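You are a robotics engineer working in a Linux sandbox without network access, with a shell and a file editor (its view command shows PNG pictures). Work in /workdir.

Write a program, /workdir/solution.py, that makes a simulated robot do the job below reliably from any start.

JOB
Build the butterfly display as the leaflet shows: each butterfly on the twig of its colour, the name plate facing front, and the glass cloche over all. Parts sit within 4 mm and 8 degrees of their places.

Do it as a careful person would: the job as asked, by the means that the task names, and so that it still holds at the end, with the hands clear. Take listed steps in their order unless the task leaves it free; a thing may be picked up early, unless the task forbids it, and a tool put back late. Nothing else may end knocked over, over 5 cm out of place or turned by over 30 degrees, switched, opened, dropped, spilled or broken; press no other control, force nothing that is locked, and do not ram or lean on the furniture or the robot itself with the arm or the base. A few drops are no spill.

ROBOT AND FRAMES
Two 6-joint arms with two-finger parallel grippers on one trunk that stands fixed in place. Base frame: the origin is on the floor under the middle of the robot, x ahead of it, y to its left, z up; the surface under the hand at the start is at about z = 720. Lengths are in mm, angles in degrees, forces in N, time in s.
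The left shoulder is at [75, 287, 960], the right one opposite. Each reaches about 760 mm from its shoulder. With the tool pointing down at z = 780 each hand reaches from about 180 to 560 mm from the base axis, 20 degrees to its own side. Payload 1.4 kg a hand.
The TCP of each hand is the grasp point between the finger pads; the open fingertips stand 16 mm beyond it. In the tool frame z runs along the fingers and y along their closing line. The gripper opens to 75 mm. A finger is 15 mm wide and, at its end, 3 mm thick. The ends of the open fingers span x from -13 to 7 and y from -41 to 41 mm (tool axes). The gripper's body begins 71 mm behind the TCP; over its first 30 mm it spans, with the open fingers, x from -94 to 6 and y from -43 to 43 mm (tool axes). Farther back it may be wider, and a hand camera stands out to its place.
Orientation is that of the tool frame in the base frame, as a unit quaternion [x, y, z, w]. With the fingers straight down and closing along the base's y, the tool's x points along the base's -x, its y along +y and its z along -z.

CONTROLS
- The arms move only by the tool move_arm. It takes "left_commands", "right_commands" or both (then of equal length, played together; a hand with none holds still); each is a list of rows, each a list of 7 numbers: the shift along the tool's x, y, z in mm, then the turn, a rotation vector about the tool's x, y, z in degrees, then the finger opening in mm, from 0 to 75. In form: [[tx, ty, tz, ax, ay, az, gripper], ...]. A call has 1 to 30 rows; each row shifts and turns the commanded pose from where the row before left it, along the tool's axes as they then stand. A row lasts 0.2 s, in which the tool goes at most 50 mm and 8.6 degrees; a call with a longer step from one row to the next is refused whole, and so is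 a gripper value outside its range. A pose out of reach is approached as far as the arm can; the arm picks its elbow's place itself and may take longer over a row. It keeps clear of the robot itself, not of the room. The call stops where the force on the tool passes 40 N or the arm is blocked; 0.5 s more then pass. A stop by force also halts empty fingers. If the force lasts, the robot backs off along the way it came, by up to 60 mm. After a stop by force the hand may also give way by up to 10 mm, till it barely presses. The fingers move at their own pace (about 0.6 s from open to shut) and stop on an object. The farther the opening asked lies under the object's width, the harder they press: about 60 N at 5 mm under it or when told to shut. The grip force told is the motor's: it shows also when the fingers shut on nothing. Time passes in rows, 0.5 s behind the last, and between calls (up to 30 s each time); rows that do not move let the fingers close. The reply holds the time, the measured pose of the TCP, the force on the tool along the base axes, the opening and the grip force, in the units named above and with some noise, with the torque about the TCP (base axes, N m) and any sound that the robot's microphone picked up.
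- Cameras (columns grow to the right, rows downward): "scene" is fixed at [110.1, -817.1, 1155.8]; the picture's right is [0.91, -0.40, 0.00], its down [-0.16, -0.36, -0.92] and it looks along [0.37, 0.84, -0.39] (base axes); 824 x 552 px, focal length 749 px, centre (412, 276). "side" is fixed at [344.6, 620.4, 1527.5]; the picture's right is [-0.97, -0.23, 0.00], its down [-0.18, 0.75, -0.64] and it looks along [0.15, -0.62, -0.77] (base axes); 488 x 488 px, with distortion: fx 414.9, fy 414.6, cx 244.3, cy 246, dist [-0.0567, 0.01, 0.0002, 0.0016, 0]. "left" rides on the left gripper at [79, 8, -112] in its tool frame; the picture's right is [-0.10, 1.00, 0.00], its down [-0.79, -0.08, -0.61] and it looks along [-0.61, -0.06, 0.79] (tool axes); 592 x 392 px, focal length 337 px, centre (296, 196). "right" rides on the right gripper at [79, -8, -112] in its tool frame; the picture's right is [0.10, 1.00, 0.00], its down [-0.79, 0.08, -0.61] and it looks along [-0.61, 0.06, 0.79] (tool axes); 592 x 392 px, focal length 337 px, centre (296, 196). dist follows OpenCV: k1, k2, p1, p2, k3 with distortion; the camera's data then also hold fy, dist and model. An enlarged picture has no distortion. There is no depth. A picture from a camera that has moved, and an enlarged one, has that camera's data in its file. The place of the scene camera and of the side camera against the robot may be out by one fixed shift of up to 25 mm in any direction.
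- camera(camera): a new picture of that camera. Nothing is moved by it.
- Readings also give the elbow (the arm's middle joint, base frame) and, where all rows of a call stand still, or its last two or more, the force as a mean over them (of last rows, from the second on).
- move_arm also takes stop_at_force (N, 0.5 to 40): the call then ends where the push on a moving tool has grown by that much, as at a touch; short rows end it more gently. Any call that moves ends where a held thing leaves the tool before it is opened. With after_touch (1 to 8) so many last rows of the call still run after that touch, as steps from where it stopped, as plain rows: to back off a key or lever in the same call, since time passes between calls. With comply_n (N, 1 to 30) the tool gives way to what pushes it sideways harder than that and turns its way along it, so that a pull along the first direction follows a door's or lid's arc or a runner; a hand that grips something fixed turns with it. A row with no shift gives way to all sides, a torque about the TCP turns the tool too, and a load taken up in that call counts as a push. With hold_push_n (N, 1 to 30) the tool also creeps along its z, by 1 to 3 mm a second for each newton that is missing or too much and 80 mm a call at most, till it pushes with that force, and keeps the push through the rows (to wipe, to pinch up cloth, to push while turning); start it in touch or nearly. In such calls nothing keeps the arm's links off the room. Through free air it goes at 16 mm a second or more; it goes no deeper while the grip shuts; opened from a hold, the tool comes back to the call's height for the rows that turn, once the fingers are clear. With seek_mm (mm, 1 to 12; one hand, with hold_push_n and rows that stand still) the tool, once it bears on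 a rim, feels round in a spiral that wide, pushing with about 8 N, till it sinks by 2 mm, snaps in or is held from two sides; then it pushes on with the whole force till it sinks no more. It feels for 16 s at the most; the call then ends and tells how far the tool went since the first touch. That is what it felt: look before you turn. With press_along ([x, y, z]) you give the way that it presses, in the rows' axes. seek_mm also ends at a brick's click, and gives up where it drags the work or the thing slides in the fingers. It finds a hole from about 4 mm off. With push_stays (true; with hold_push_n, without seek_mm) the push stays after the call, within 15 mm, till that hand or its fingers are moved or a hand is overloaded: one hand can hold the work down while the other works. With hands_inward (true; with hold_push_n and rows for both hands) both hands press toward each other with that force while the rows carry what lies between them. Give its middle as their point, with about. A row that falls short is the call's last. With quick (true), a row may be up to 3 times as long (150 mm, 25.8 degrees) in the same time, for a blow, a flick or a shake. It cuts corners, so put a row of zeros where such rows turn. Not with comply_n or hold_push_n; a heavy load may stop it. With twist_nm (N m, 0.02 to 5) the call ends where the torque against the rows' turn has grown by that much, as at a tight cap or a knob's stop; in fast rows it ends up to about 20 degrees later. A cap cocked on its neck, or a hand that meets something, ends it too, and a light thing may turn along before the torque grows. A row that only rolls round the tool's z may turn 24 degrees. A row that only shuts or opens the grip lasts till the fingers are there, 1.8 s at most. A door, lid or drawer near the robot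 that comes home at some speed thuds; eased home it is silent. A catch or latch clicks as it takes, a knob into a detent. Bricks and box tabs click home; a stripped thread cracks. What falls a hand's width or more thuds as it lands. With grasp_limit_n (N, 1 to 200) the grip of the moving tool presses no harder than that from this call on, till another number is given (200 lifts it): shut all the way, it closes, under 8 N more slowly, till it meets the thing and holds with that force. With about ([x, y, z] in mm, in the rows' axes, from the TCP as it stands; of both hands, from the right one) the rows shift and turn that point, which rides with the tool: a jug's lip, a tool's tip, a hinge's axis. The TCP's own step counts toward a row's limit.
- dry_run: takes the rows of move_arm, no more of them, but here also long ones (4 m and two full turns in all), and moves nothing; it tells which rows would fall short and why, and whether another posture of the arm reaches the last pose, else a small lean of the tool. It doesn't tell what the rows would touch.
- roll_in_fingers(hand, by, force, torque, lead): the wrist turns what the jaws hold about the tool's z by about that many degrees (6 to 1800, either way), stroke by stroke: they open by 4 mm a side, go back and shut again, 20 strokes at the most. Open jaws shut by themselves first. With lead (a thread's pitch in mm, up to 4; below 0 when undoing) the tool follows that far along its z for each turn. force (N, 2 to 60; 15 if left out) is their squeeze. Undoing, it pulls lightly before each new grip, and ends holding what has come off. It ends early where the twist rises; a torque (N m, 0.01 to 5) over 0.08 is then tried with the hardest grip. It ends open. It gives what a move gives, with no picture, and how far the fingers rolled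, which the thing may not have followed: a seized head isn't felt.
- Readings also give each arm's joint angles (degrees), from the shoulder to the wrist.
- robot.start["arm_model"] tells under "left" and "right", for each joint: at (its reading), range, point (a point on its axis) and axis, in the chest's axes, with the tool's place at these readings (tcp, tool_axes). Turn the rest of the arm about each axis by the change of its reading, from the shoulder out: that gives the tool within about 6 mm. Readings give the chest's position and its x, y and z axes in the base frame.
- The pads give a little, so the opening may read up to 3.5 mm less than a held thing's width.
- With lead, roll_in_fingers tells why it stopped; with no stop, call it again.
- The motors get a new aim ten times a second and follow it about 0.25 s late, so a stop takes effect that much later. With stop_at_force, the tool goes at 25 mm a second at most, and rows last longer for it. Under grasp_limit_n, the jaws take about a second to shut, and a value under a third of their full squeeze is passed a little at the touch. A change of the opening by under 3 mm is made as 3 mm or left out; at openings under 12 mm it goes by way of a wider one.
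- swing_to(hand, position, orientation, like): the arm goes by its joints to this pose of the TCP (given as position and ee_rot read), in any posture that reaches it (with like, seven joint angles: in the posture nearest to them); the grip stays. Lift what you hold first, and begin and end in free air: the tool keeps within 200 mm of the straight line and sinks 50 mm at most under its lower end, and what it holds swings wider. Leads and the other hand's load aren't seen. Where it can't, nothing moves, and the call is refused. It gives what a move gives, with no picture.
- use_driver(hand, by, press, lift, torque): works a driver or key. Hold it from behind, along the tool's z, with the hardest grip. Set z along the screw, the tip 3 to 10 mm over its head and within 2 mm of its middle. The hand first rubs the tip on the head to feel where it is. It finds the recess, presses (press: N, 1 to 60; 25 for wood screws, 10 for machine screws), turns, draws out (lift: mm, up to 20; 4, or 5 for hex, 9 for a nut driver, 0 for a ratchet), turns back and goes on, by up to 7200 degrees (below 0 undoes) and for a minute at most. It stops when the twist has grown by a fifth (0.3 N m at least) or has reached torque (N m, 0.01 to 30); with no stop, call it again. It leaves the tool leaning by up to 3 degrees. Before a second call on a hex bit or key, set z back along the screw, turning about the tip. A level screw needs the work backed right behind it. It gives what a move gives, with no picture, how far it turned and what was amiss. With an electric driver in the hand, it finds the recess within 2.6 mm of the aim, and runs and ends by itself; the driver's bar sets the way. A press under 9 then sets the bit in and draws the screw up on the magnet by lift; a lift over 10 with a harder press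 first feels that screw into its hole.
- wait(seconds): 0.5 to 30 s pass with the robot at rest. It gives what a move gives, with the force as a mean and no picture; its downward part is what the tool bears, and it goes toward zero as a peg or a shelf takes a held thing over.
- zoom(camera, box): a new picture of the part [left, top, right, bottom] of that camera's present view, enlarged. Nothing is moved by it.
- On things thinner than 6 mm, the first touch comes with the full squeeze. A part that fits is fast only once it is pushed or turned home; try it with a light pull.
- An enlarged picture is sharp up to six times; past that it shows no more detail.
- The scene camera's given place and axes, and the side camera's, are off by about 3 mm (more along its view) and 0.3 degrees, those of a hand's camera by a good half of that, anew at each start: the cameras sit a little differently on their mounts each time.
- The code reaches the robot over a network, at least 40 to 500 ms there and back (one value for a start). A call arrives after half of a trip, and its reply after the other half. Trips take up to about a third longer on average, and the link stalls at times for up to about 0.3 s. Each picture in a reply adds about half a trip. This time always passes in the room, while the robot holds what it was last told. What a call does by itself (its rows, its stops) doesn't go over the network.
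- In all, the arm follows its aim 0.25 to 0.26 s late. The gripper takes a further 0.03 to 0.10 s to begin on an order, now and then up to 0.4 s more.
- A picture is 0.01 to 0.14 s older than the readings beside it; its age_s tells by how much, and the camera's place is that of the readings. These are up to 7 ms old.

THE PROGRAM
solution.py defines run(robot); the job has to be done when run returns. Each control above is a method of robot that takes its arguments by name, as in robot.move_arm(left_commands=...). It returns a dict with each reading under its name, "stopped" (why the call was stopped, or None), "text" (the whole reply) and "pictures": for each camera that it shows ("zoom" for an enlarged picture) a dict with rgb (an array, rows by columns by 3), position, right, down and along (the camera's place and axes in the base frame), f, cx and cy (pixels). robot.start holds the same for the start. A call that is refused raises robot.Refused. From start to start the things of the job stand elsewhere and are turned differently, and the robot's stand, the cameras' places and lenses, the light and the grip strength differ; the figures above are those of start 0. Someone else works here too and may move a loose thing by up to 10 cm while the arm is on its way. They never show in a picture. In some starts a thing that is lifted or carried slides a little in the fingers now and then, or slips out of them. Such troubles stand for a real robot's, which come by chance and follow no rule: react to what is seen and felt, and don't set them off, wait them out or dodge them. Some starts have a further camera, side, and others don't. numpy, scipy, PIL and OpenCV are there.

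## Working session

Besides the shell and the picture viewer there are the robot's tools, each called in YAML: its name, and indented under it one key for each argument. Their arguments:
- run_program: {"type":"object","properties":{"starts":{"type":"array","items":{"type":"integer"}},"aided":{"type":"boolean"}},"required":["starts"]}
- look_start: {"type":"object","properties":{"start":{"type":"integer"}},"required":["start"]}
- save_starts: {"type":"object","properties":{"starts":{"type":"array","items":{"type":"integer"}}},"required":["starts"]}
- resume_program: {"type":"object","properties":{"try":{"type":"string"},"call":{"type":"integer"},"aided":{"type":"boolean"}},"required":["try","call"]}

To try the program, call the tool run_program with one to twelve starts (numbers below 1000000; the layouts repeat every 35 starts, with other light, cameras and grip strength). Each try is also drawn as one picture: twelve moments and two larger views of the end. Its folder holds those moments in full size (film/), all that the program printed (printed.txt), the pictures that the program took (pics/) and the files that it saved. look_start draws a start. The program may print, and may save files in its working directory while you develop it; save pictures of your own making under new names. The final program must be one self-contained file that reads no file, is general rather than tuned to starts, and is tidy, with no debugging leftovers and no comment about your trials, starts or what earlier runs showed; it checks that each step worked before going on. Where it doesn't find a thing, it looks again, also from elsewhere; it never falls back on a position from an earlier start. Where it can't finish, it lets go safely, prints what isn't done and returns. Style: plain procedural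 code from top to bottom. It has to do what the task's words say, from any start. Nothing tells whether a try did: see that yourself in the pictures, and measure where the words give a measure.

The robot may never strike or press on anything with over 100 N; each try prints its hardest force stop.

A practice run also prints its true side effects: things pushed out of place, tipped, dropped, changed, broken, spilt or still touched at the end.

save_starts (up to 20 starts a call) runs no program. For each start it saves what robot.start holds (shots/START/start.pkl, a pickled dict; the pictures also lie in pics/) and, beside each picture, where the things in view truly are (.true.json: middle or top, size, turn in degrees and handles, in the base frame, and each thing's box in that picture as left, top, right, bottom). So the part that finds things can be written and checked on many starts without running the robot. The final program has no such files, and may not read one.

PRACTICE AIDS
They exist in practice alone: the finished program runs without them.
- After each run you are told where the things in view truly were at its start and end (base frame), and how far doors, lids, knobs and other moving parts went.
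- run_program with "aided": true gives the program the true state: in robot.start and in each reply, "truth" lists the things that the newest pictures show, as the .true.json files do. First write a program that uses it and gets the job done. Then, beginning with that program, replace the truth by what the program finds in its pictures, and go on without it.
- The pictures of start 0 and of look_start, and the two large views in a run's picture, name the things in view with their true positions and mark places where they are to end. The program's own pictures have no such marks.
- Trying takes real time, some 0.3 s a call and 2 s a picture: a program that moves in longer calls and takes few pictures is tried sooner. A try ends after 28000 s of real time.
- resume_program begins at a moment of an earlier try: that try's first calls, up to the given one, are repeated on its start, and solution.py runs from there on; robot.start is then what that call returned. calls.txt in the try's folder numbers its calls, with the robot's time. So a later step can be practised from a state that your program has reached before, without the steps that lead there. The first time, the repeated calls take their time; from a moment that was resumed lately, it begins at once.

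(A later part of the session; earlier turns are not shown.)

```bash
cd /workdir && cat src/a_geometry.py src/b_shapes.py
```

```text
"""Builds the butterfly display: ornaments and name plate, lower branch, four
butterflies, upper branch, five butterflies, glass cloche.

Lengths are in mm and angles in degrees. Poses are 4x4 matrices in the table
frame: its origin is the middle of the moss as first seen, x points away from
the name plate's slot and z up.
"""
import itertools

import cv2
import numpy as np
from scipy.spatial import ConvexHull, cKDTree
from scipy.spatial.transform import Rotation

HANDS = ("left", "right")
OTHER = {"left": "right", "right": "left"}
UP = np.array([0.0, 0.0, 1.0])
MOSS_HEIGHT, TRAY, TABLE = 765.0, -36.0, -45.0


class Trouble(Exception):
    """A step did not work; the text says how."""


# ---------------------------------------------------------------- geometry

def turn(vector):
    return Rotation.from_rotvec(np.radians(vector)).as_matrix()


def turn_of(matrix):
    return np.degrees(Rotation.from_matrix(matrix[..., :3, :3]).as_rotvec())


def frame(rotation=np.eye(3), position=(0, 0, 0)):
    rotation, position = np.asarray(rotation), np.asarray(position)
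    shape = np.broadcast_shapes(rotation.shape[:-2], position.shape[:-1])
    pose = np.zeros(shape + (4, 4))
    pose[..., :3, :3], pose[..., :3, 3], pose[..., 3, 3] = rotation, position, 1
    return pose


def shift(*position):
    return frame(position=position if len(position) == 3 else position[0])


def spin(axis, angle):
    """Pose turned about coordinate axis 0, 1 or 2; angle may be an array."""
    angle = np.radians(angle)
    pose = np.tile(np.eye(4), np.shape(angle) + (1, 1))
    a, b = (axis + 1) % 3, (axis + 2) % 3
    pose[..., a, a] = pose[..., b, b] = np.cos(angle)
    pose[..., b, a] = np.sin(angle)
    pose[..., a, b] = -np.sin(angle)
    return pose


def twist(vector):
    return frame(turn(vector[3:6]), vector[:3])


def inv(pose):
    return np.linalg.inv(pose)


def apply(pose, points):
    return np.asarray(points, float) @ pose[:3, :3].T + pose[:3, 3]


def norm(vectors):
    return np.sqrt(np.einsum("...i,...i", vectors, vectors))


def unit(vectors):
    return vectors / np.maximum(norm(vectors), 1e-9)[..., None]


def tilt_of(pose):
    return np.degrees(np.arccos(np.clip(pose[..., 2, 2], -1, 1)))


def heading(vector):
    return np.degrees(np.arctan2(vector[1], vector[0]))


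def wrap(angle):
    return (angle + 180) % 360 - 180


def swing(start, end):
    """The least rotation that takes one direction to another."""
    axis = np.cross(start, end) + [1e-9, 0, 0]
    angle = np.degrees(np.arctan2(norm(axis), np.sum(start * end, axis=-1)))
    return turn(unit(axis) * angle[..., None])


def between(start, end, share):
    rotation = start[:3, :3] @ turn(turn_of(inv(start) @ end) * share)
    return frame(rotation, start[:3, 3] + share * (end[:3, 3] - start[:3, 3]))


def pointing(yaw, pitch=0.0, roll=0.0):
    """Tool axes with the fingers down, then pitched toward the heading yaw."""
    return spin(2, yaw) @ spin(1, -np.asarray(pitch)) @ spin(0, roll) @ spin(1, 180)


def least_squares(residuals, start, rounds, soft):
    """Gauss-Newton fit that discounts residuals beyond soft after two rounds."""
    values = np.array(start, float)
    for index in range(rounds):
        now = residuals(values)
        slopes = np.array([(residuals(values + step) - now) * 1e3
                           for step in np.eye(len(values)) * 1e-3])
        weights = 1 / (1 + (now / soft) ** 2 * (index > 1))
        values -= np.linalg.solve(slopes * weights @ slopes.T, slopes @ (weights * now))
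    return values


# -------------------------------------------------------------- kinematics

SHOULDER = {"left": (60, 300, 960.1), "right": (60, -300, 960.1)}
WRIST_TO_TOOL = shift(166.3, 0, -44) @ spin(1, 90)
JOINT_LOW = np.array([-110, -88, 2, -88, -88, -118])
JOINT_HIGH = np.array([110, 118, 175, 88, 88, 118])
LINK_MASSES = ((1, 1.5, (0, 0, 132)), (2, 1.0, (122, 0, 30)), (3, 0.45, (74, 0, 40)),
               (4, 0.4, (35, 0, 0)), (6, 0.6, (-40, 0, -90)))
JOINT_FLEX = np.array([0, 0.04, 0.02, 0.36, 0.7, 0])
JOINT_PLAY = np.array([0, 0.1, 0, 0.08, 0.08, 0.04])
FIRST_JOINT_PLAY = 0.1


def links(hand, joints):
    """Frames of the six links and of the tool, in the robot's frame."""
    q = np.moveaxis(np.asarray(joints, float), -1, 0)
    steps = [shift(SHOULDER[hand]) @ spin(2, q[0]), shift(20, 0, 0) @ spin(1, q[1]),
             shift(0, 0, 264) @ spin(1, q[2] - 90), shift(245, 0, 60) @ spin(1, q[3]),
             shift(74, 0, 0) @ spin(2, q[4]), spin(0, q[5]), WRIST_TO_TOOL]
    return list(itertools.accumulate(steps, np.matmul))


def joints_for(hand, poses):
    """Elbow-up joint angles for tool poses in the robot's frame; NaN beyond reach."""
    wrist = poses @ inv(WRIST_TO_TOOL)
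    x, y, z = np.moveaxis(wrist[..., :3, 3] - SHOULDER[hand], -1, 0)
    first = np.degrees(np.arctan2(y, x))
    local = spin(2, -first) @ wrist
    fifth = np.degrees(np.arcsin(np.clip(local[..., 1, 0], -1, 1)))
    sixth = np.degrees(np.arctan2(-local[..., 1, 2], local[..., 1, 1]))
    dip = np.arctan2(-local[..., 2, 0], local[..., 0, 0])
    dip = np.where(dip < -np.pi / 2, dip + 2 * np.pi, dip)
    out, up = np.hypot(x, y) - 20 - 74 * np.cos(dip), z + 74 * np.sin(dip)
    span, forearm = np.hypot(out, up), np.hypot(245, 60)
    with np.errstate(invalid="ignore"):
        at_shoulder = np.arccos((264 ** 2 + span ** 2 - forearm ** 2) / (2 * 264 * span))
        at_elbow = np.arccos((264 ** 2 + forearm ** 2 - span ** 2) / (2 * 264 * forearm))
    second = np.degrees(np.arctan2(out, up) - at_shoulder)
    third = 180 - np.degrees(at_elbow - np.arctan2(60, 245))
    fourth = np.degrees(dip) - second - third + 90
    return np.stack([first, second, third, fourth, fifth, sixth], axis=-1)


def joint_room(joints):
    """Degrees to the nearest joint limit; the elbow ends where the arm is straight."""
    room = np.minimum(joints - JOINT_LOW, JOINT_HIGH - joints).min(axis=-1)
    return np.nan_to_num(np.minimum(room, (joints[..., 2] - 24) / 3), nan=-99)


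def sag(hand, joints, load):
    """How far the links hang below the motors' angles under their weight and a load (kg)."""
    frames = links(hand, joints)
    torques = np.zeros(np.shape(joints))
    for link, mass, middle in LINK_MASSES + ((6, load, (0, 0, 0)),):
        place = frames[link] @ np.r_[middle, 1]
        for joint, axis in enumerate((2, 1, 1, 1, 2, 0)[:link + 1]):
            arm, way = place - frames[joint][..., 3], frames[joint][..., axis]
            lever = arm[..., 0] * way[..., 1] - arm[..., 1] * way[..., 0]
            torques[..., joint] += lever * mass * 0.00981
    return JOINT_FLEX * torques + JOINT_PLAY * np.tanh(torques / 0.05)


def true_tool(arm, joints):
    """Where the tool truly is in the table frame at these motor angles."""
    bent = joints + arm["offsets"] + sag(arm["hand"], joints, arm["load"])
    bent[..., 0] += arm["play"]
    return arm["mount"] @ links(arm["hand"], bent)[-1]


def rough_joints(arm, poses):
    return joints_for(arm["hand"], inv(arm["mount"]) @ poses) - arm["offsets"]


def motor_joints(arm, pose):
    """The motor angles that bring the tool to this pose of the table frame."""
    joints = rough_joints(arm, pose)
    joints[0] -= arm["play"]
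    return joints - sag(arm["hand"], joints, arm["load"])


# ------------------------------------------------------------------ shapes

def thinned(points, spacing):
    """Indices of about one point for each cube of that size."""
    return np.unique(np.round(points[:, :3] / spacing), axis=0, return_index=True)[1]


def solid(points, colour=None, spacing=2.0, rough=0.0):
    """A convex piece with its planes and with samples of its edges and its skin.

    rough tells by how many mm the real outline may differ from the piece's.
    """
    hull = ConvexHull(points)
    edges, skin = [], []
    for face, corners in enumerate(hull.simplices):
        normal, (a, b, c) = hull.equations[face, :3], hull.points[corners]
        count = int(max(norm(b - a), norm(c - a)) / spacing * 1.5) + 2
        u, v = np.array(np.triu_indices(count + 1)) / count
        spots = a + np.outer(u, b - a) + np.outer(1 - v, c - a)
        skin.append(np.c_[spots, np.tile(normal, (len(spots), 1))])
        for corner, other in enumerate(hull.neighbors[face]):
            beside = hull.equations[other, :3]
            if other > face and normal @ beside < 0.9999:
                start, end = hull.points[np.delete(corners, corner)]
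                count = int(norm(end - start) / spacing) + 1
                edges += [np.r_[start + (end - start) * share, unit(end - start), normal, beside]
                          for share in (np.arange(count) + 0.5) / count]
    skin, corners = np.concatenate(skin), hull.points[hull.vertices]
    middle = (corners.min(axis=0) + corners.max(axis=0)) / 2
    return dict(planes=np.unique(hull.equations.round(4), axis=0), corners=corners,
                middle=np.r_[middle, 1], size=norm(corners - middle).max(), colour=colour, rough=rough,
                edges=np.array(edges), skin=skin[thinned(skin, spacing)])


def ring(radius, height, at=(0, 0), sides=24):
    angles = np.arange(sides) * 2 * np.pi / sides
    return np.c_[at[0] + radius * np.cos(angles), at[1] + radius * np.sin(angles),
                 np.full(sides, height)]


def lathe(profile, colour=None, at=(0, 0), sides=24, spacing=2.0, rough=0.0):
    """A round piece from (radius, height) pairs."""
    return solid(np.concatenate([ring(*step, at, sides) for step in profile]), colour, spacing, rough)


def disc(radius, height, colour, at=(0, 0)):
    return lathe([(radius, height - 0.03), (radius, height + 0.03)], colour, at)


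def box(xs, ys, zs, colour=None, spacing=2.0):
    return solid(list(itertools.product(xs, ys, zs)), colour, spacing)


def prism(outline, heights, colour):
    return solid([(*corner, height) for corner in outline for height in heights], colour)


def depth_in(piece, points):
    """How far points lie inside a piece; below zero they lie outside."""
    return -(points @ piece["planes"][:, :3].T + piece["planes"][:, 3]).max(axis=1)


def shape(pieces):
    """Joins pieces and keeps the samples that no other piece covers."""
    joined = dict(pieces=pieces)
    for kind, cover in (("edges", 0.1), ("skin", 0.01)):
        samples = np.concatenate([piece[kind] for piece in pieces])
        owner = np.repeat(np.arange(len(pieces)), [len(piece[kind]) for piece in pieces])
        bare = np.max([depth_in(piece, samples[:, :3]) for piece in pieces], axis=0) < cover
        joined[kind], joined[kind + "_owner"] = samples[bare], owner[bare]
    joined["colours"] = np.array([piece["colour"] or "" for piece in pieces])
    joined["rough"] = np.array([piece["rough"] if piece["colour"] else np.inf for piece in pieces])
    corners = np.concatenate([piece["corners"] for piece in pieces])
    joined["middle"] = (corners.min(axis=0) + corners.max(axis=0)) / 2
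    joined["radius"] = norm(corners - joined["middle"]).max()
    joined["hull"] = solid(corners[thinned(corners, 3)], spacing=50)
    joined["cloud"] = joined["skin"][thinned(joined["skin"], 2.5 + joined["radius"] / 150), :3]
    return joined


def key_outline(half):
    """The branches' pegs and sockets: a square with two corners cut off."""
    return np.array([(1, 1), (1, -1), (-0.29, -1), (-1, -0.29), (-1, 0.29), (-0.29, 1)]) * half


def polar(radius, angle):
    return radius * np.array([np.cos(np.radians(angle)), np.sin(np.radians(angle))])


LOWER_SLEEVES = {"green": (48, -32, 46.8), "white": (48, 32, 46.8),
                 "orange": (52, -90, 46.8), "blue": (52, 90, 46.8)}
UPPER_SLEEVES = {"purple": (0, 0, 70), "teal": (40, -58, 50.4), "pink": (40, 58, 50.4),
                 "red": (40, -132, 50.4), "yellow": (40, 132, 50.4)}
RINGS = {"fir cone": (-34, -43), "toadstool": (-34, 43), "snail": (-34, 0)}
SLOT_X, TRUNK_X = -59.55, 4.0


def branch_shape(trunk, sleeves):
    pieces = trunk + [prism(key_outline(6.5), (0, 12.5), "wood")]
    for colour, (radius, angle, top) in sleeves.items():
        at = polar(radius, angle)
        pieces += [lathe([(6.1, top - 12), (6.1, top)], colour, at),
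                   disc(2.4, top, "hole", at),
                   lathe([(5.9, top - 15.5), (5.9, top - 12)], None, at, 12)]
        if radius:
            joints = [apply(spin(2, angle) @ shift(out, 0, height) @ spin(1, 70), ring(size, 0, sides=10))
                      for out, height, size in ((8, top - 26, 5.3), (radius / 2 + 3, top - 21.5, 4.5),
                                                (radius, top - 13, 3.4))]
            pieces += [solid(np.r_[joints[0], joints[1]], "twig", 3, 0.8),
                       solid(np.r_[joints[1], joints[2]], "twig", 3, 0.8)]
    return shape(pieces)


def butterfly_shape(colour):
    fore = [(1, 39.4), (1, 41.5), (12.1, 57.2), (15.5, 56.7), (18.7, 55), (21, 52.2), (22.2, 48.5),
            (21.8, 45), (20.3, 41.8), (17.8, 39.3)]
    hind = [(1, 41), (2.6, 28.5), (6.5, 27.4), (10.3, 28.3), (13.3, 30.5), (15.2, 33.7), (15.4, 37),
            (14.3, 41)]
    patch = [(2, 36), (4, 30.5), (9, 31), (16.5, 43), (17, 49), (11, 52.5), (2, 41.5)]
    pieces = [lathe([(6, 12), (6, 21.5), (2.7, 25.5)], "brown"),
              lathe([(1.3, 0), (2, 3), (2, 12.5)], "pin", sides=12, spacing=1),
              lathe([(0.9, 25), (1.7, 43), (1.1, 48.3)], "black", sides=8, rough=0.2)]
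    for side in (-1, 1):
        for corners, half, shade, rough in ((fore, 0.35, "wing", 0.4), (hind, 0.2, "wing", 0.4),
                                            (patch, 0.4, colour, np.inf)):
            corners = [(x, side * y, z) for y, z in corners for x in (-half, half)]
            pieces.append(solid(corners, shade, rough=rough))
    return shape(pieces)


def ornament_shape(*pieces):
    return shape([*pieces, lathe([(1.6, 0), (3, 3.5), (3, 8.5)], "wood", sides=16, spacing=1)])


def base_shape():
    pieces = [lathe([(73.1, 0), (76, -12)], "moss", sides=90, spacing=6),
              lathe([(100, TRAY), (100, -20), (93, -4)], "mahogany", sides=36, spacing=4, rough=np.inf),
              box((SLOT_X - 3, SLOT_X + 3), (-28.5, 28.5), (-0.03, 0.03), "hole"),
              box((TRUNK_X - 6.9, TRUNK_X + 6.9), (-6.9, 6.9), (-0.03, 0.03), "hole")]
    for at, colour in zip(RINGS.values(), ("brown", "red", "yellow")):
        pieces += [disc(6.16, 0.15, colour, at), disc(3.27, 0.18, "hole", at)]
    return shape(pieces)


def tray_shape():
    """The tray's rim, with the racks and stands that are fixed on it."""
    racks = [((x - 11, x + 11), (y - 95, y + 95), -20) for x, y in RACKS]
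    stands = [((x - 20, x + 20), (y - 20, y + 20), -20) for x, y in STANDS.values()]
    rest = [((-152, -128), (-37, 37), -23), ((-111, -89), (265, 415), -22)]
    rims = [((x, x + 6), (-436, 442), -30) for x in (-168, 130)]
    rims += [((-168, 136), (y, y + 6), -30) for y in (-436, 436)]
    holes = [disc(2.4, -20, "hole", at) for at in RACK_HOLES] + [box((-143, -137), (-28.5, 28.5), (-23.03, -22.97), "hole")]
    holes += [box((x - 6.9, x + 6.9), (y - 6.9, y + 6.9), (-20.03, -19.97), "hole") for x, y in STANDS.values()]
    return shape([box(xs, ys, (TRAY - 1, top), "wood", 3) for xs, ys, top in racks + stands + rest + rims] + holes)


RACKS = ((55, -215), (-20, -260), (-95, -305))
RACK_HOLES = [(x, y + step) for x, y in RACKS for step in (-75, 0, 75)]
STANDS = {"lower branch": (-85, 190), "upper branch": (75, 180)}
SHAPES = {
    "base": base_shape(),
    "tray": tray_shape(),
    "fir cone": ornament_shape(lathe([(5, 8), (9.7, 13.5), (10.9, 21), (10.2, 28), (6.5, 37.5), (2.3, 43)],
                                     "scales", rough=0.7)),
    "toadstool": ornament_shape(lathe([(12.5, 30), (12.3, 33), (9.8, 37), (5, 40), (1, 41)], "red"),
                                lathe([(6.8, 8), (5.4, 30.5)], "stem")),
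    "snail": ornament_shape(lathe([(5.5, 13.5), (8.4, 16), (9.2, 19), (8.2, 22), (1.2, 31)], "shell",
                                  rough=1.2),
                            lathe([(6, 8), (6, 12.5)], "olive")),
    "name plate": shape([box((-2.5, 2.5), (-28, 28), (0, 29), "black"),
                         box((-2.53, -2.47), (-25, 25), (10, 27), "gold")]),
    "lower branch": branch_shape([lathe([(14.3, 12), (13.8, 38), (12.8, 64)], "bark", spacing=3, rough=0.3),
                                  disc(12.7, 64, "wood"),
                                  prism(key_outline(6.9), (64, 64.06), "hole")], LOWER_SLEEVES),
    "upper branch": branch_shape([lathe([(12.8, 12), (10.8, 33), (8.3, 54.5)], "bark", spacing=3, rough=0.4)],
                                 UPPER_SLEEVES),
    "cloche": shape([lathe([(7, 190), (13, 195), (13, 207), (6, 212.5)], "knob", rough=0.4),
                     lathe([(81.75, 0.47), (81.75, 0.53)], "rim", sides=90, spacing=4),
                     lathe([(83, 1), (83, 128), (77, 149), (59, 167), (32, 179), (5, 183)], None,
                           sides=36, spacing=5)]),
    **{colour + " butterfly": butterfly_shape(colour) for colour in (*LOWER_SLEEVES, *UPPER_SLEEVES)},
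}


def finger_pieces(side):
    """One finger with its slide, shut, in the tool's frame."""
    cuts = [(16, -6, 3), (0, -22, 8), (-30, -50, 21), (-57, -96, 28), (-85, -96, 28)]
    return [solid([(x, side * y, z) for z, back, thick in cuts[first:last]
                   for x in (back, 6.5) for y in (0, thick)], spacing=8)
            for first, last in ((0, 2), (1, 3), (2, 4), (3, 5))]


FINGERS = {side: finger_pieces(side) for side in (-1, 1)}
PALM = [box((-96, 7), (-45, 45), (-100, -68), spacing=12),
        lathe([(30, -85), (30, -195)], at=(-43, 0), sides=10, spacing=12),
        box((62, 104), (-28, 28), (-143, -96), spacing=12),
        box((-20, 70), (-14, 14), (-133, -107), spacing=12)]
ARM_PIECES = {2: box((-35, 280), (-38, 38), (-20, 95), spacing=16),
              3: box((-35, 110), (-38, 38), (-35, 75), spacing=16)}


def hand_pieces(opening):
    """The gripper's pieces, each with its place in the tool's frame."""
    fingers = [(piece, shift(0, side * opening / 2, 0)) for side in FINGERS for piece in FINGERS[side]]
    return fingers + [(piece, np.eye(4)) for piece in PALM]


def arm_pieces(arm, joints, opening):
    """The pieces of a whole arm, each with its place in the table frame."""
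    frames = links(arm["hand"], joints + arm["offsets"])
    tool = true_tool(arm, joints)
    return ([(piece, tool @ place) for piece, place in hand_pieces(opening)]
            + [(piece, arm["mount"] @ frames[link]) for link, piece in ARM_PIECES.items()])


def placed_pieces(name, pose):
    """The pieces of a thing that hide what is behind them."""
    return [(piece, pose) for piece in SHAPES[name]["pieces"] if name != "cloche"]
```

```bash
cd /workdir && cat src/c_vision.py
```

```text
# ------------------------------------------------------------------ vision

# hue, half width of hue, least and most saturation, least and most brightness
COLOURS = {
    "moss": (76, 18, 0.40, 0.85, 0.15, 0.9), "green": (115, 22, 0.45, 1, 0.15, 1),
    "teal": (175, 20, 0.40, 1, 0.12, 1), "blue": (227, 16, 0.50, 1, 0.15, 1),
    "purple": (273, 18, 0.38, 1, 0.12, 1), "pink": (340, 14, 0.25, 0.62, 0.3, 1),
    "red": (4, 10, 0.64, 1, 0.15, 1), "orange": (25, 7, 0.74, 1, 0.33, 1),
    "yellow": (47, 8, 0.62, 1, 0.25, 1), "gold": (40, 6, 0.6, 0.9, 0.2, 0.85),
    "olive": (42, 10, 0.45, 0.8, 0.12, 0.6), "brown": (24, 5, 0.53, 0.88, 0.08, 0.48),
    "bark": (27, 7, 0.33, 0.62, 0.1, 0.55), "twig": (27, 7, 0.33, 0.62, 0.1, 0.55),
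    "wood": (31, 6, 0.38, 0.7, 0.25, 1), "white": (30, 180, 0, 0.17, 0.35, 1),
    "stem": (35, 25, 0.08, 0.42, 0.2, 1), "pin": (30, 180, 0, 0.4, 0.1, 1),
    "shell": (43, 6, 0.62, 0.9, 0.25, 1), "mahogany": (16, 8, 0.4, 0.85, 0.08, 0.6),
    "wing": (30, 180, 0, 0.45, 0, 0.5), "scales": (23, 6, 0.4, 0.9, 0.03, 0.72),
    "black": (30, 180, 0, 1, 0, 0.2),
}
MOSS_RGB, DIMMEST = np.array([0.37, 0.42, 0.215]), 0.04


def picture_from(shot, pose, point, balance, fingers, other_arm):
    """A picture with its camera's pose, its pixels per mm at a point and what blocks its view.

    The fingers' pieces are placed in the camera's frame, the other arm's in the table frame.
    """
    rgb = cv2.GaussianBlur(shot["rgb"].astype(np.float32), (0, 0), 0.8) * np.float32(balance / 255)
    return dict(log=np.log(rgb + DIMMEST), pose=pose, f=shot["f"], centre=np.array([shot["cx"], shot["cy"]]) - 0.5,
                scale=shot["f"] / norm(point - pose[:3, 3]), fingers=fingers, other_arm=other_arm, maps={})


def project(picture, points):
    local = (points - picture["pose"][:3, 3]) @ picture["pose"][:3, :3]
    return local[..., :2] / np.maximum(local[..., 2:], 1) * picture["f"] + picture["centre"]


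def rays(picture, pixels):
    flat = (np.asarray(pixels) - picture["centre"]) / picture["f"]
    return unit(np.c_[flat, np.ones(len(flat))] @ picture["pose"][:3, :3].T)


def inside(picture, pixels, border=2):
    size = np.array(picture["log"].shape[1::-1])
    return ((pixels > border) & (pixels < size - 1 - border)).all(axis=-1)


def sample(image, pixels):
    """The image's values at an array of rows by columns of pixel positions."""
    return cv2.remap(image, pixels.astype(np.float32), None, cv2.INTER_LINEAR,
                     borderMode=cv2.BORDER_REPLICATE)


def brush(picture, size):
    """A round kernel about size mm across."""
    return cv2.getStructuringElement(cv2.MORPH_ELLIPSE, (int(size * picture["scale"] / 2) * 2 + 3,) * 2)


def rim_lines(picture):
    """Thin lines that are greener than what lies beside them, as the edge of the glass is."""
    green = cv2.GaussianBlur(picture["log"][..., 1] - picture["log"][..., 0], (0, 0), 0.8)
    return np.tanh(np.maximum(cv2.morphologyEx(green, cv2.MORPH_TOPHAT, brush(picture, 7)) - 0.025, 0) / 0.08)


def mottled(picture, image):
    """The broad and mottled patches of an image, with their gaps filled."""
    shade, size = np.uint8(np.clip(picture["log"][..., 0] * 70 + 230, 0, 255)), len(brush(picture, 4))
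    mottle = cv2.blur(np.float32(cv2.absdiff(shade, cv2.medianBlur(shade, size)).clip(0, 6)), (size, size))
    image = cv2.morphologyEx(image, cv2.MORPH_CLOSE, brush(picture, 0.6)) * np.clip(mottle - 1.3, 0, 1)
    return cv2.morphologyEx(image, cv2.MORPH_OPEN, brush(picture, 3))


def colour_map(picture, colour, blur=0):
    """For each pixel, from 0 to 255, how well it matches a colour; the latest maps are kept."""
    maps = picture["maps"]
    if (colour, blur) in maps:
        image = maps.pop((colour, blur))
    elif blur:
        image = cv2.blur(colour_map(picture, colour), (2 * blur + 1, 2 * blur + 1))
    elif colour == "rim":
        image = np.uint8(255 * rim_lines(picture))
    else:
        hue, saturation, value = cv2.split(cv2.cvtColor(np.exp(picture["log"]) - DIMMEST, cv2.COLOR_RGB2HSV))
        middle, width, pale, deep, dark, bright = COLOURS[colour]
        misses = [(np.abs(wrap(hue - middle)) - width) / (0.5 * width), (pale - saturation) / 0.08,
                  (saturation - deep) / 0.08, (dark - value) / 0.07, (np.minimum(value, 1) - bright) / 0.12]
        image = np.clip(1 - np.max(misses, axis=0), 0, 1)
        image = np.uint8(255 * (mottled(picture, image) if colour == "scales" else image))
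    if len(maps) > 18:
        del maps[next(iter(maps))]
    maps[colour, blur] = image
    return image


def likeness(picture, colour, pixels, blur=0):
    """From 0 to 1, how well the picture matches a colour at these pixels."""
    return sample(colour_map(picture, colour, blur), pixels) / 255


def hidden(eye, points, blockers):
    """Which points cannot be seen from the eye because of (piece, pose) blockers."""
    blocked = np.zeros(len(points), bool)
    balls = np.array([pose @ piece["middle"] for piece, pose in blockers]).reshape(-1, 4)[:, :3] - eye
    sizes = np.array([piece["size"] for piece, _ in blockers])
    along = unit(points - eye) @ balls.T
    crossed = (norm(balls) ** 2 - along ** 2 < sizes ** 2) & (along - sizes < norm(points - eye)[:, None])
    for index in np.flatnonzero(crossed.any(axis=0)):
        (piece, pose), near = blockers[index], np.flatnonzero(crossed[:, index] & ~blocked)
        normals = piece["planes"][:, :3] @ pose[:3, :3].T
        offsets = piece["planes"][:, 3] + 0.25 - normals @ pose[:3, 3]
        start, end = points[near] @ normals.T + offsets, normals @ eye + offsets
        share = start / (start - end + 1e-9)
        enters = np.where(start > 0, np.where(end > 0, 2, share), 0).max(axis=1)
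        leaves = np.where((start <= 0) & (end > 0), share, 1).min(axis=1)
        blocked[near] = enters < leaves
    return blocked


def unseen(picture, points, blockers):
    """Which points lie behind the blockers or the robot's hands in a picture."""
    fingers = [(piece, picture["pose"] @ place) for piece, place in picture["fingers"]]
    return hidden(picture["pose"][:3, 3], points, [*blockers, *fingers, *picture["other_arm"]])


def outline(picture, name, pose, blockers):
    """The visible silhouette samples of a shape's pieces: place, tangent, outward, piece."""
    model, eye = SHAPES[name], picture["pose"][:3, 3]
    edges, owners = model["edges"], model["edges_owner"]
    view = apply(inv(pose), eye) - edges[:, :3]
    first, second = np.sum(edges[:, 6:9] * view, axis=1), np.sum(edges[:, 9:] * view, axis=1)
    keep = np.flatnonzero((first * second < 0) & np.isfinite(model["rough"][owners]))
    keep = keep[inside(picture, project(picture, apply(pose, edges[keep, :3])))]
    keep = keep[~unseen(picture, apply(pose, edges[keep, :3]), placed_pieces(name, pose) + blockers)]
    outward = edges[keep, 6:9] * np.abs(second[keep, None]) + edges[keep, 9:] * np.abs(first[keep, None])
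    return edges[keep, :3], edges[keep, 3:6], unit(outward), owners[keep]


def find_edges(picture, points, tangents, outward, colours, reach):
    """Searches across each silhouette sample, reach mm each way, for the edge in the picture.

    Gives the normals of the planes through the eye and those edges, and their strengths.
    """
    eye, pixels = picture["pose"][:3, 3], project(picture, points)
    across = np.cross(tangents, points - eye)
    across = unit(across * np.sign(np.sum(across * outward, axis=1))[:, None])
    normals = unit(project(picture, points + 0.05 * across) - pixels)
    spans = np.clip(reach * picture["f"] / norm(points - eye), 2, 40)[:, None]
    steps = np.arange(-int(spans.max()) - 4, int(spans.max()) + 5)
    line = pixels[:, None] + steps[:, None] * normals[:, None]
    profile = sample(picture["log"], line)
    change = profile[:, 4:-2] - profile[:, 2:-4]
    grey = change.mean(axis=2)
    contrast = np.hypot(grey, 1.5 * norm(change - grey[..., None]))
    strength = np.zeros_like(contrast)
    for colour in set(colours):
        rows = colours == colour
        if colour == "hole":
            contrast[rows] = np.maximum(grey[rows], 0)
            match = 1.0
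        elif colour == "rim":
            contrast[rows] = likeness(picture, colour, line[rows], 1)[:, 3:-3] / 3
            match = 1.0
        elif colour == "knob":
            contrast[rows] = 2 * np.maximum(change[rows, :, 0] - change[rows, :, 1], 0)
            match = 1.0
        elif colour == "scales":
            like = likeness(picture, colour, line[rows], int(picture["scale"] / 2) + 1)
            contrast[rows] = np.maximum(like[:, :-6] - like[:, 6:], 0) ** 2
            match = 1.0
        else:
            like = likeness(picture, colour, line[rows])
            match = (0.2 + 0.8 * np.maximum(like[:, :-6], like[:, 1:-5])) * (1 - 0.6 * like[:, 6:])
        strength[rows] = match * contrast[rows] / (contrast[rows] + 0.15)
    before, at, after = contrast[:, :-2], contrast[:, 1:-1], contrast[:, 2:]
    strength = strength[:, 1:-1] * ((at >= before) & (at > after))
    strength *= np.abs(steps[4:-4]) <= spans
    best = np.arange(len(points)), (strength * (1 - 0.4 * (steps[4:-4] / spans) ** 2)).argmax(axis=1)
    fine = (before - after)[best] / np.minimum(2 * (before - 2 * at + after)[best], -1e-6)
    found = pixels + (steps[4:-4][best[1]] + np.clip(fine, -0.5, 0.5))[:, None] * normals
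    planes = unit(np.cross(rays(picture, found), tangents))
    return planes, strength[best] * inside(picture, found)


def moved(pose, step, centre):
    """The pose shifted and turned about a centre; step holds mm and degrees, table axes."""
    rotation = turn(step[..., 3:])
    return frame(rotation, centre - (rotation @ centre[..., None])[..., 0] + step[..., :3]) @ pose


def fit_edges(pictures, name, pose, doubt, blockers=(), reaches=(2.5, 1.5, 0.8, 0.6), slack=(0.7, 0.12)):
    """Fits a thing's pose within its doubt, and the cameras' within their slack, to the edges seen.

    Doubt and slack are in mm and degrees. Gives the pose, the share of its outline
    that was found, the pictures with their new camera poses and the information matrix.
    """
    model, views = SHAPES[name], [dict(picture) for picture in pictures]
    prior = np.concatenate([np.repeat(each, 6 // len(each)) for each in [doubt] + [slack] * len(views)]) ** -2.0
    total = np.zeros(len(prior))
    for index, reach in enumerate(reaches):
        if index % 2 == 0:
            outlines = [outline(view, name, pose, list(blockers)) for view in views]
        found = {}
        for k, (view, (points, tangents, outward, owners)) in enumerate(zip(views, outlines), 1):
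            if len(points) > 3:
                planes, strength = find_edges(view, apply(pose, points), tangents @ pose[:3, :3].T,
                                              outward @ pose[:3, :3].T, model["colours"][owners],
                                              reach + model["rough"][owners])
                found[k] = points, planes @ view["pose"][:3, :3], strength, model["rough"][owners]
        for _ in range(3):
            centres = [apply(pose, model["middle"])] + [view["pose"][:3, 3] for view in views]
            matrix, vector, good, count = np.diag(prior), prior * total, 0, 10
            for k, (points, planes, strength, rough) in found.items():
                points, planes = apply(pose, points), planes @ views[k - 1]["pose"][:3, :3].T
                misses = np.sum(planes * (points - centres[k]), axis=1)
                grain = 0.2 + rough + 0.5 * norm(centres[0] - centres[k]) / views[k - 1]["f"]
                weights = strength / (1 + (misses / np.maximum(0.3 * reach, 0.6 * grain)) ** 2) / grain ** 2
                slopes = np.zeros((len(points), len(prior)))
                for mover, sign in ((0, 1), (k, -1)):
                    slopes[:, 6 * mover:6 * mover + 6] = sign * np.c_[
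                        planes, np.radians(np.cross(points - centres[mover], planes))]
                matrix, vector = matrix + slopes.T * weights @ slopes, vector + slopes.T @ (weights * misses)
                good, count = good + np.sum((strength > 0.15) & (np.abs(misses) < 1.5 * grain)), count + len(points)
            steps = -np.linalg.solve(matrix, vector).reshape(-1, 6)
            total += steps.ravel()
            pose = moved(pose, steps[0], centres[0])
            for view, step, centre in zip(views, steps[1:], centres[1:]):
                view["pose"] = moved(view["pose"], step, centre)
    return dict(pose=pose, support=good / count, pictures=views, information=matrix)


RANDOM = np.random.default_rng(0)
UNTELLING = (None, "hole", "pin", "twig", "wing", "knob")
FAINT = ("stem", "wood", "olive", "black")


def telling_spots(name):
    """Skin samples, about as many of each piece with a telling colour: place, normal, weight.

    An ornament also has spots round its body, which count against that colour.
    """
    model, chosen = SHAPES[name], []
    for index, piece in enumerate(model["pieces"]):
        if piece["colour"] not in UNTELLING:
            own = RANDOM.permutation(np.flatnonzero(model["skin_owner"] == index))
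            chosen += list(own[:100 if index == 0 else 25 if piece["colour"] in FAINT else 50])
    spots, colours = np.c_[model["skin"][chosen], np.ones(len(chosen))], model["colours"][model["skin_owner"][chosen]]
    halo = spots[:100 * (name in RINGS)] * (1, 1, 1, 1, 1, 1, -1)
    halo[:, :3] += 2.5 * halo[:, 3:6]
    return np.r_[spots, halo], np.r_[colours, colours[:len(halo)]]


SPOTS = {name: telling_spots(name) for name in SHAPES}
SPOTS["cloche"] = np.c_[ring(81.75, 0.5, sides=150), np.tile((0, 0, 1, 1), (150, 1))], np.full(150, "rim")


def spots_in_sight(picture, name, pose, blockers):
    """The spots that are in sight, and some beside the outline that count against a colour."""
    (spots, colours), eye = SPOTS[name], picture["pose"][:3, 3]
    seen = ~unseen(picture, apply(pose, spots[:, :3]), placed_pieces(name, pose) + blockers) & (spots[:, 6] > 0)
    points, _, outward, owners = outline(picture, name, pose, blockers)
    shades, view = SHAPES[name]["colours"][owners], unit(apply(inv(pose), eye) - points)
    outward = unit(outward - view * np.sum(outward * view, axis=1)[:, None])
    halo = RANDOM.permutation(np.flatnonzero(~np.isin(shades, [*UNTELLING[1:], "rim"])))[:seen.sum() // 3]
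    return (np.r_[spots[seen], np.c_[points + 2 * outward, outward, -np.ones(len(view))][halo]],
            np.r_[colours[seen], shades[halo]])


def colour_tallies(pictures, spot_sets, poses, blur):
    """For each colour and pose, how many spots agree with the pictures and how many are seen."""
    tallies, axes = {}, np.swapaxes(poses[:, :3, :3], 1, 2)
    for picture, (spots, colours) in zip(pictures, spot_sets):
        points = spots[:, :3] @ axes + poses[:, None, :3, 3]
        view, pixels = picture["pose"][:3, 3] - points, project(picture, points)
        facing = np.einsum("...i,...i", unit(view), spots[:, 3:6] @ axes)
        facing = np.where(spots[:, 6] > 0, 3 * facing, 2 - 5 * np.abs(facing))
        weights = spots[:, 6] * np.clip(facing, 0, 1) * inside(picture, pixels)
        size = int(blur * picture["f"] / norm(picture["pose"][:3, 3] - poses[0, :3, 3]))
        for colour in set(colours):
            rows = colours == colour
            agreed = likeness(picture, colour, pixels[:, rows], size) * weights[:, rows]
            counts = np.array([agreed, np.maximum(weights[:, rows], 0)]).sum(axis=2)
            tallies[colour] = tallies.get(colour, 0) + counts
    return tallies


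def colour_scores(pictures, spot_sets, poses, blur):
    """For each pose, up to 1, how well the colours in the pictures agree with the spots."""
    agreed, seen = sum(colour_tallies(pictures, spot_sets, poses, blur).values(), np.zeros((2, len(poses))))
    return agreed / (seen + 8)


def search(pictures, name, seeds, doubt, blockers=None, rounds=7, count=400):
    """Improves poses by trial: copies the best ones with ever smaller random changes.

    doubt gives the first changes in mm and degrees. With blockers the seeds lie
    close together, and only what is in sight at the first counts. Gives pose and score.
    """
    spot_sets = [SPOTS[name] if blockers is None else spots_in_sight(picture, name, seeds[0], blockers)
                 for picture in pictures]
    poses, spread = np.asarray(seeds), np.repeat(doubt, 6 // len(doubt))
    middle = np.r_[SHAPES[name]["middle"], 1]
    for index in range(rounds + 1):
        scores = colour_scores(pictures, spot_sets, poses, 2.0 if index < 4 else 0.7)
        if blockers is not None:
            strays = np.c_[((poses - seeds[0]) @ middle)[:, :3], turn_of(poses @ inv(seeds[0]))]
            scores -= 0.006 * norm(strays / spread) ** 2
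        best = poses[np.argsort(-scores)[:count // 16]]
        parents = best[RANDOM.integers(len(best), size=count)]
        steps = RANDOM.normal(size=(count, 6)) * spread * 0.7 ** index
        poses = np.concatenate([best, moved(parents, steps, (parents @ middle)[:, :3])])
    return best[0], scores.max()
```

```bash
cd /workdir && cat src/d_motion.py src/e_looking.py
```

```text
# ------------------------------------------------------------------ motion

REST = np.array([0.0, -8.0, 78.0, 70.0, 0.0, 0.0])
OPEN, ARMS_APART = 75.0, 30.0


def reading_of(reply, hand):
    return frame(Rotation.from_quat(reply[hand + "_ee_rot"]).as_matrix(), reply[hand + "_position"])


def camera_of(shot):
    return frame(np.array([shot["right"], shot["down"], shot["along"]]).T, shot["position"])


def new_arm(start, hand):
    reading, shot = reading_of(start, hand), start["pictures"][hand]
    lens = inv(reading) @ camera_of(shot)
    return dict(hand=hand, command=reading, joints=joints_for(hand, reading), play=0.0,
                offsets=np.zeros(6), mount=shift(0, 0, -MOSS_HEIGHT), lens=lens, camera=lens,
                f=shot["f"], centre=np.array([shot["cx"], shot["cy"]]), balance=np.ones(3),
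                size=np.array(shot["rgb"].shape[1::-1]), opening=OPEN, width=start[hand + "_width"],
                holds=None, held=None, drift=np.zeros(3), gripped=0.0, load=0.0)


def other_arm(cell, arm):
    return cell["arms"][OTHER[arm["hand"]]]


def tool_of(arm):
    return true_tool(arm, arm["joints"])


def held_pose(arm):
    return tool_of(arm) @ arm["held"]


def send(cell, arm, poses, speed=1.0, **options):
    """Commands a run of poses in the robot's frame; tells whether the call was stopped."""
    rows = []
    for pose in poses:
        step = inv(arm["command"]) @ pose
        count = int(max(norm(step[:3, 3]) / 48, norm(turn_of(step)) / 8.3) / speed) + 1
        for index in range(count):
            row = inv(between(np.eye(4), step, index / count)) @ between(np.eye(4), step, (index + 1) / count)
            rows.append([*map(float, row[:3, 3]), *map(float, turn_of(row)), float(arm["opening"])])
        arm["command"] = pose
    for first in range(0, len(rows), 30):
        reply = cell["robot"].move_arm(**{arm["hand"] + "_commands": rows[first:first + 30]}, **options)
        for hand, each in cell["arms"].items():
            joints = joints_for(hand, reading_of(reply, hand))
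            play = np.clip(each["play"] + each["joints"][0] - joints[0], -FIRST_JOINT_PLAY, FIRST_JOINT_PLAY)
            each.update(joints=joints, play=play, width=reply[hand + "_width"])
        if reply["stopped"]:
            break
    reading = reading_of(reply, arm["hand"])
    lag = inv(reading) @ arm["command"]
    if reply["stopped"] or norm(lag[:3, 3]) > 25 or norm(turn_of(lag)) > 5:
        arm["command"] = reading
    return bool(reply["stopped"])


def set_fingers(cell, arm, opening, **options):
    arm["opening"] = opening
    send(cell, arm, [arm["command"]] * 2, **options)


def nudge(cell, arm, pose, share=1.0, speed=0.5, **options):
    """Moves straight by a share of the way from where the tool is to a pose."""
    joints = joints_for(arm["hand"], arm["command"]) + share * (motor_joints(arm, pose) - arm["joints"])
    if not joint_room(joints) > -3:
        raise Trouble("a pose is out of the %s arm's reach" % arm["hand"])
    return send(cell, arm, [links(arm["hand"], joints)[-1]], speed, **options)


def miss_of(arm, pose):
    """The way that the tool, or the foot of a part that it holds, has to go to a pose, and the angle."""
    tool, foot = tool_of(arm), arm["held"][:3, 3] if arm["holds"] else np.zeros(3)
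    return apply(pose, foot) - apply(tool, foot), norm(turn_of(inv(tool) @ pose))


def approach(cell, arm, pose, share=1.0, speed=0.5):
    """Nudges the tool toward a pose; a turn too small for the wrist to make is left out."""
    way, angle = miss_of(arm, pose)
    nudge(cell, arm, pose if angle > 0.8 else shift(way) @ tool_of(arm), share, speed)


def settle(cell, arm, pose, within=0.8, tries=5):
    """Nudges the tool until the readings put it at a pose."""
    for index in range(tries):
        way, angle = miss_of(arm, pose)
        if norm(way) < within and angle < within + 0.5:
            break
        approach(cell, arm, pose, 1.0 if index == 0 else 0.8)


def sheet(corner, across, up, spacing=14):
    """Points over a parallelogram."""
    u, v = (np.linspace(0, 1, int(norm(np.array(side)) / spacing) + 2) for side in (across, up))
    return (np.array(corner) + u[:, None, None] * np.array(across) + v[:, None] * np.array(up)).reshape(-1, 3)


BEAM = np.r_[sheet((160, -485, 825), (0, 970, 0), (0, 0, 70)), sheet((100, -485, 895), (0, 970, 0), (60, 0, 0))]
LEAFLET = sheet((172, -200, TABLE), (0, 800, 0), (120, 0, 280), 20)


def obstacles(cell, arm, without=(), other_at=None):
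    """Points on all that this arm must not touch, highest first; each with a margin.

    The other arm counts as standing at the joint angles other_at, if they are given.
    """
    groups = [(apply(arm["mount"], BEAM), 12), (LEAFLET, 8)]
    for name, pose in cell["poses"].items():
        if name not in without:
            groups.append((apply(pose, SHAPES[name]["cloud"]), 4 if name == "cloche" else 0))
    if "cloche" not in cell["poses"] and not any(each["holds"] == "cloche" for each in cell["arms"].values()):
        groups.append((sheet((-60, 180, 178), (230, 0, 0), (0, 340, 0)), 4))
    if other_at is not None:
        groups += [(apply(pose, piece["skin"][:, :3]), ARMS_APART)
                   for piece, pose in carried_pieces(other_arm(cell, arm), other_at)]
    cloud = np.concatenate([np.c_[points, np.full(len(points), margin)] for points, margin in groups])
    return cloud[np.argsort(-cloud[:, 2])].T.copy()


def carried_pieces(arm, joints):
    pieces = arm_pieces(arm, joints, max(arm["width"], arm["opening"]))
    if arm["holds"]:
        pieces.append((SHAPES[arm["holds"]]["hull"], true_tool(arm, joints) @ arm["held"]))
    return pieces


def floor_under(points):
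    on_tray = (np.abs(points[..., 0] + 16) < 152) & (np.abs(points[..., 1] - 3) < 439)
    return np.where(on_tray, TRAY - 0.5, TABLE)


def clearance(pieces, cloud, enough, floor=True):
    """The least gap between (piece, pose) pairs and a cloud or the floor, up to enough."""
    least = enough
    for piece, pose in pieces:
        corners = apply(pose, piece["corners"])
        low, high = corners.min(axis=0) - enough - ARMS_APART, corners.max(axis=0) + enough + ARMS_APART
        if floor:
            least = min(least, (corners[:, 2] - floor_under(corners)).min())
        near = cloud[:, np.searchsorted(-cloud[2], -high[2]):np.searchsorted(-cloud[2], -low[2])]
        near = near[:, (near[0] > low[0]) & (near[0] < high[0]) & (near[1] > low[1]) & (near[1] < high[1])]
        if near.size:
            local = (near[:3].T - pose[:3, 3]) @ pose[:3, :3]
            least = min(least, -(depth_in(piece, local) + near[3]).max())
    return least


def leg(arm, start, end, spacing):
    """Joint angles from start to end, so that no part of the hand moves farther between two."""
    count = int(np.abs(end - start) @ (8, 7, 6, 4, 3, 2) / spacing) + 2
    return np.linspace(start, end, count)


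def route(arm, goal, cloud):
    """Corners of a way in joint angles that stays clear, lifted as far as it has to be."""
    start = arm["joints"]
    gaps = [clearance(carried_pieces(arm, joints), cloud, 14) - 1 for joints in (start, goal)]

    def is_clear(corners):
        for begin, end in zip(corners, corners[1:]):
            for joints in leg(arm, begin, end, 14):
                ramps = [gap + 0.02 * (np.abs(joints - near) @ (8, 7, 6, 4, 3, 2))
                         for gap, near in zip(gaps, (start, goal))]
                if joint_room(joints) < -2 or clearance(carried_pieces(arm, joints), cloud, 14) < min(13, *ramps):
                    return False
        return True

    def lifted(joints, lift):
        return np.clip(joints + lift * np.array([0, -1, 0, 0.3, 0, 0]), JOINT_LOW + 1, JOINT_HIGH - 1)

    lifts = sorted(itertools.product((0, 6, 12, 20, 30), repeat=2), key=sum)
    ways = [[lifted(start, first), lifted(goal, last)] for first, last in lifts]
    ways += [[first, REST, last] for first, last in ways]
    ways += [[first, (first + last) / 2 + RANDOM.normal(size=6) * 18, last] for first, last in ways[:25] * 6]
    for way in ways:
        corners = [start] + [joints for joints in way if np.abs(joints - start).max() > 0
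                             and np.abs(joints - goal).max() > 0] + [goal]
        if is_clear(corners):
            return corners
    return None


def stand_back(cell, arm):
    """Takes an empty hand to its resting place, if there is a way."""
    if not arm["holds"] and np.abs(arm["joints"] - REST).max() > 5:
        corners = route(arm, REST, obstacles(cell, arm, other_at=other_arm(cell, arm)["joints"]))
        if corners is not None:
            follow(cell, arm, corners)


def try_travel(cell, arm, goal):
    """Takes the arm to these joint angles, if there is a way; the other arm makes room."""
    if joint_room(goal) < -2:
        return False
    other = other_arm(cell, arm)
    cloud = obstacles(cell, arm, other_at=other["joints"])
    crowded = clearance(carried_pieces(arm, goal), cloud[:, cloud[3] == ARMS_APART], 30, False) < 30
    corners = None if crowded and not other["holds"] else route(arm, goal, cloud)
    if corners is None and not other["holds"]:
        stand_back(cell, other)
        corners = route(arm, goal, obstacles(cell, arm, other_at=other["joints"]))
    if corners is not None:
        follow(cell, arm, corners)
    return corners is not None


def travel(cell, arm, goal):
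    if not try_travel(cell, arm, goal):
        raise Trouble("there is no clear way for the %s arm" % arm["hand"])


def follow(cell, arm, corners):
    poses, speed = [], 0.5 if arm["load"] else 0.95
    for begin, end in zip(corners, corners[1:]):
        fine = links(arm["hand"], np.linspace(begin, end, 40))[-1]
        steps = inv(fine[:-1]) @ fine[1:]
        rows = np.cumsum(np.r_[0, np.maximum(norm(steps[:, :3, 3]) / 48, norm(turn_of(steps)) / 8.3)]) / speed
        count = int(rows[-1] * 1.03) + 1
        marks = np.r_[0.4, np.arange(1, count + 1) - 0.4, count, count] / count
        shares = np.interp(np.sort(marks) * rows[-1], rows, np.linspace(0, 1, 40))
        poses += list(links(arm["hand"], begin + shares[:, None] * (end - begin))[-1])
    if send(cell, arm, poses[:-1]):
        raise Trouble("the %s arm was stopped on its way" % arm["hand"])


# ----------------------------------------------------------------- looking

def photograph(cell, arm, point, radius):
    """A picture by this hand's camera, enlarged to a ball round a point."""
    local = apply(inv(tool_of(arm) @ arm["camera"]), point)
    half = np.clip(radius * arm["f"] / max(local[2], 1) / arm["size"][1], 1 / 12, 0.5) * arm["size"]
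    middle = np.clip(arm["centre"] + arm["f"] * local[:2] / max(local[2], 1), half, arm["size"] - half)
    reply = cell["robot"].zoom(camera=arm["hand"], box=[*map(float, middle - half), *map(float, middle + half)])
    shot = reply["pictures"]["zoom"]
    joints = joints_for(arm["hand"], camera_of(shot) @ inv(arm["lens"]))
    fingers = [(piece, inv(arm["camera"]) @ place) for piece, place in hand_pieces(arm["width"])[:8]]
    other = other_arm(cell, arm)
    picture = picture_from(shot, true_tool(arm, joints) @ arm["camera"], point, arm["balance"], fingers,
                           arm_pieces(other, other["joints"], other["width"]))
    return dict(picture, joints=joints, play=arm["play"])


def standing_pieces(cell, without=()):
    """The pieces of all things at rest that can hide something."""
    return [piece for name, pose in cell["poses"].items() if name not in without
            for piece in placed_pieces(name, pose)]


def viewpoints(arm, point, distances, pitches):
    """Reachable joint angles that show a point beyond the fingertips, with the camera's places."""
    yaw, pitch, distance = (grid.ravel() for grid in
                            np.meshgrid(np.arange(-120, 121, 12.0), pitches, distances))
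    tools = pointing(yaw, pitch)
    cameras = tools @ arm["camera"]
    eyes = point - distance[:, None] * (cameras[:, :3, :3] @ unit(np.array([0, -0.3, 1])))
    tools[:, :3, 3] = eyes - cameras[:, :3, 3]
    joints = rough_joints(arm, tools)
    reachable = joint_room(joints) > 4
    return joints[reachable], eyes[reachable]


def go_to_best(cell, arm, joints, costs, gap=25):
    """Travels to the cheapest of these postures that is clear; gives its index."""
    other = other_arm(cell, arm)
    cloud = obstacles(cell, arm, other_at=other["joints"] if other["holds"] else REST)
    clear = (index for index in np.argsort(costs) if clearance(carried_pieces(arm, joints[index]), cloud, gap) >= gap)
    for index in itertools.islice(clear, 8):
        if try_travel(cell, arm, joints[index]):
            return index
    raise Trouble("the %s hand finds no place to look from" % arm["hand"])


def look_at(cell, arm, point, radius, count, distances, side=np.zeros(3)):
    """Pictures of a ball round a point, from directions that differ well and lie toward a side."""
    pictures, other = [], other_arm(cell, arm)
    if norm(tool_of(other)[:2, 3] - point[:2]) < 300:
        stand_back(cell, other)
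    joints, eyes = viewpoints(arm, point, distances, (-8, 4, 14, 24, 34))
    blind = hidden(point, eyes, [(piece, pose) for piece, pose in standing_pieces(cell)
                                 if depth_in(piece, apply(inv(pose), [point]))[0] < -3])
    for _ in range(count):
        costs = (np.abs(joints - arm["joints"]).max(axis=1) / 8 + norm(eyes - point) / 12 + 25 * blind
                 - 70 * np.minimum(unit(eyes - point) @ side, 0.6))
        for picture in pictures:
            apart = np.degrees(np.arccos(np.clip(unit(eyes - point) @ unit(picture["pose"][:3, 3] - point), -1, 1)))
            costs += np.maximum(40 - apart, 0) ** 2 / 20
        go_to_best(cell, arm, joints, costs)
        pictures.append(photograph(cell, arm, point, radius))
    return pictures


def blobs(picture, colour, least):
    """Rays to the patches of a colour, largest first, with their areas in square radians."""
    mask = (colour_map(picture, colour, 1) > 127).astype(np.uint8)
    _, _, stats, middles = cv2.connectedComponentsWithStats(mask)
    areas = stats[1:, cv2.CC_STAT_AREA] / picture["f"] ** 2
    order = [index for index in np.argsort(-areas) if areas[index] > least]
    return rays(picture, middles[1:][order]), areas[order]


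def sight_base(picture, guess, doubt):
    """The base's pose in one picture, with the weights of its six values; None if unsure."""
    for _ in range(3):
        pose = search([picture], "base", [guess], doubt, [])[0]
        turns = fit_edges([picture], "base", pose, (20, 10), reaches=(5, 4, 3, 2))["pose"] @ spin(2, np.arange(0, 360, 1.5))
        pose = turns[colour_scores([picture], [SPOTS["base"]], turns, 2).argmax()]
        fit = fit_edges([picture], "base", pose, (20, 10), reaches=(4, 3, 2.5, 1.5, 1, 0.7), slack=(0.4, 0.04))
        if fit["support"] > 0.72:
            return fit["pose"], np.linalg.cholesky(inv(inv(fit["information"])[:6, :6])).T
    return None


def find_base(cell):
    """Looks over the table for the moss and makes the base's frame the table frame."""
    for point, hand in itertools.product(((490, -50, 0), (430, 100, 0), (520, -200, 0)), HANDS[::-1]):
        arm, point = cell["arms"][hand], np.array(point, float)
        joints, eyes = viewpoints(arm, point, (360, 390), (4, 16))
        travel(cell, arm, joints[np.abs(joints - REST).max(axis=1).argmin()])
        picture = photograph(cell, arm, point, 190)
        eye = picture["pose"][:3, 3]
        for ray in blobs(picture, "moss", 0.01)[0][:3]:
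            middle = eye - ray * eye[2] / ray[2]
            sighting = sight_base(photograph(cell, arm, middle, 100), shift(middle), (12, 2))
            if sighting:
                base = shift(sighting[0][:2, 3].tolist() + [0]) @ spin(2, heading(sighting[0][:, 0]))
                for each in cell["arms"].values():
                    each["mount"] = inv(base) @ each["mount"]
                cell["poses"].update(base=np.eye(4), tray=np.eye(4))
                return
        travel(cell, arm, REST)
    raise Trouble("the base was not found")


def calibrate(cell, arm):
    """Fits the arm's mounting, joint offsets and camera to pictures of the base."""
    start, values, sightings, used, greens = dict(arm), np.zeros(18), [], [], []
    doubts, middle = np.repeat([25, 2, 1.5, 1.5, 1.5, 0.2], 3), SHAPES["base"]["middle"]
    shoulder = shift(SHOULDER[arm["hand"]])

    def tuned(values):
        return dict(mount=start["mount"] @ shoulder @ twist(values[:6]) @ inv(shoulder),
                    offsets=values[6:12], camera=arm["lens"] @ twist(values[12:]))

    def residuals(values):
        joints, play, seen, weights = map(np.array, zip(*sightings))
        trial = dict(arm, play=play, **tuned(values))
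        bases = true_tool(trial, joints) @ trial["camera"] @ seen
        errors = np.c_[bases[:, :3, :3] @ middle + bases[:, :3, 3] - middle, turn_of(bases)]
        return np.r_[(weights @ errors[..., None]).ravel(), values / doubts]

    while len(sightings) < 10:
        if len(used) > 18:
            raise Trouble("the %s camera does not see the base well" % arm["hand"])
        early = len(sightings) < 2
        joints, eyes = viewpoints(arm, np.zeros(3), (330, 400) if early else (250, 320, 400), (-8, 4, 16, 28, 38))
        tips = true_tool(arm, joints)[:, 2, 3]
        costs = np.abs(joints - arm["joints"]).max(axis=1) / 8 + 1000 * (tips < (150 if early else 100))
        if used:
            costs -= np.min([norm((joints - each) * (2, 1, 1, 1, 1, 0.5)) for each in used], axis=0)
        used.append(joints[go_to_best(cell, arm, joints, costs, 50 if early else 25)])
        picture = photograph(cell, arm, np.zeros(3), 130 if early else 95)
        sighting = sight_base(picture, np.eye(4), (15, 2) if len(sightings) < 3 else (5, 1))
        if sighting:
            sightings.append((picture["joints"], picture["play"], inv(picture["pose"]) @ sighting[0], sighting[1]))
            values = least_squares(residuals, values, 4, 2.5)
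            arm.update(tuned(values))
            moss = project(picture, apply(sighting[0], ring(55, 0)))
            greens.append(np.exp(np.median(sample(picture["log"], moss[None])[0], axis=0)) - DIMMEST)
    arm["balance"] = MOSS_RGB / np.median(greens, axis=0)
```

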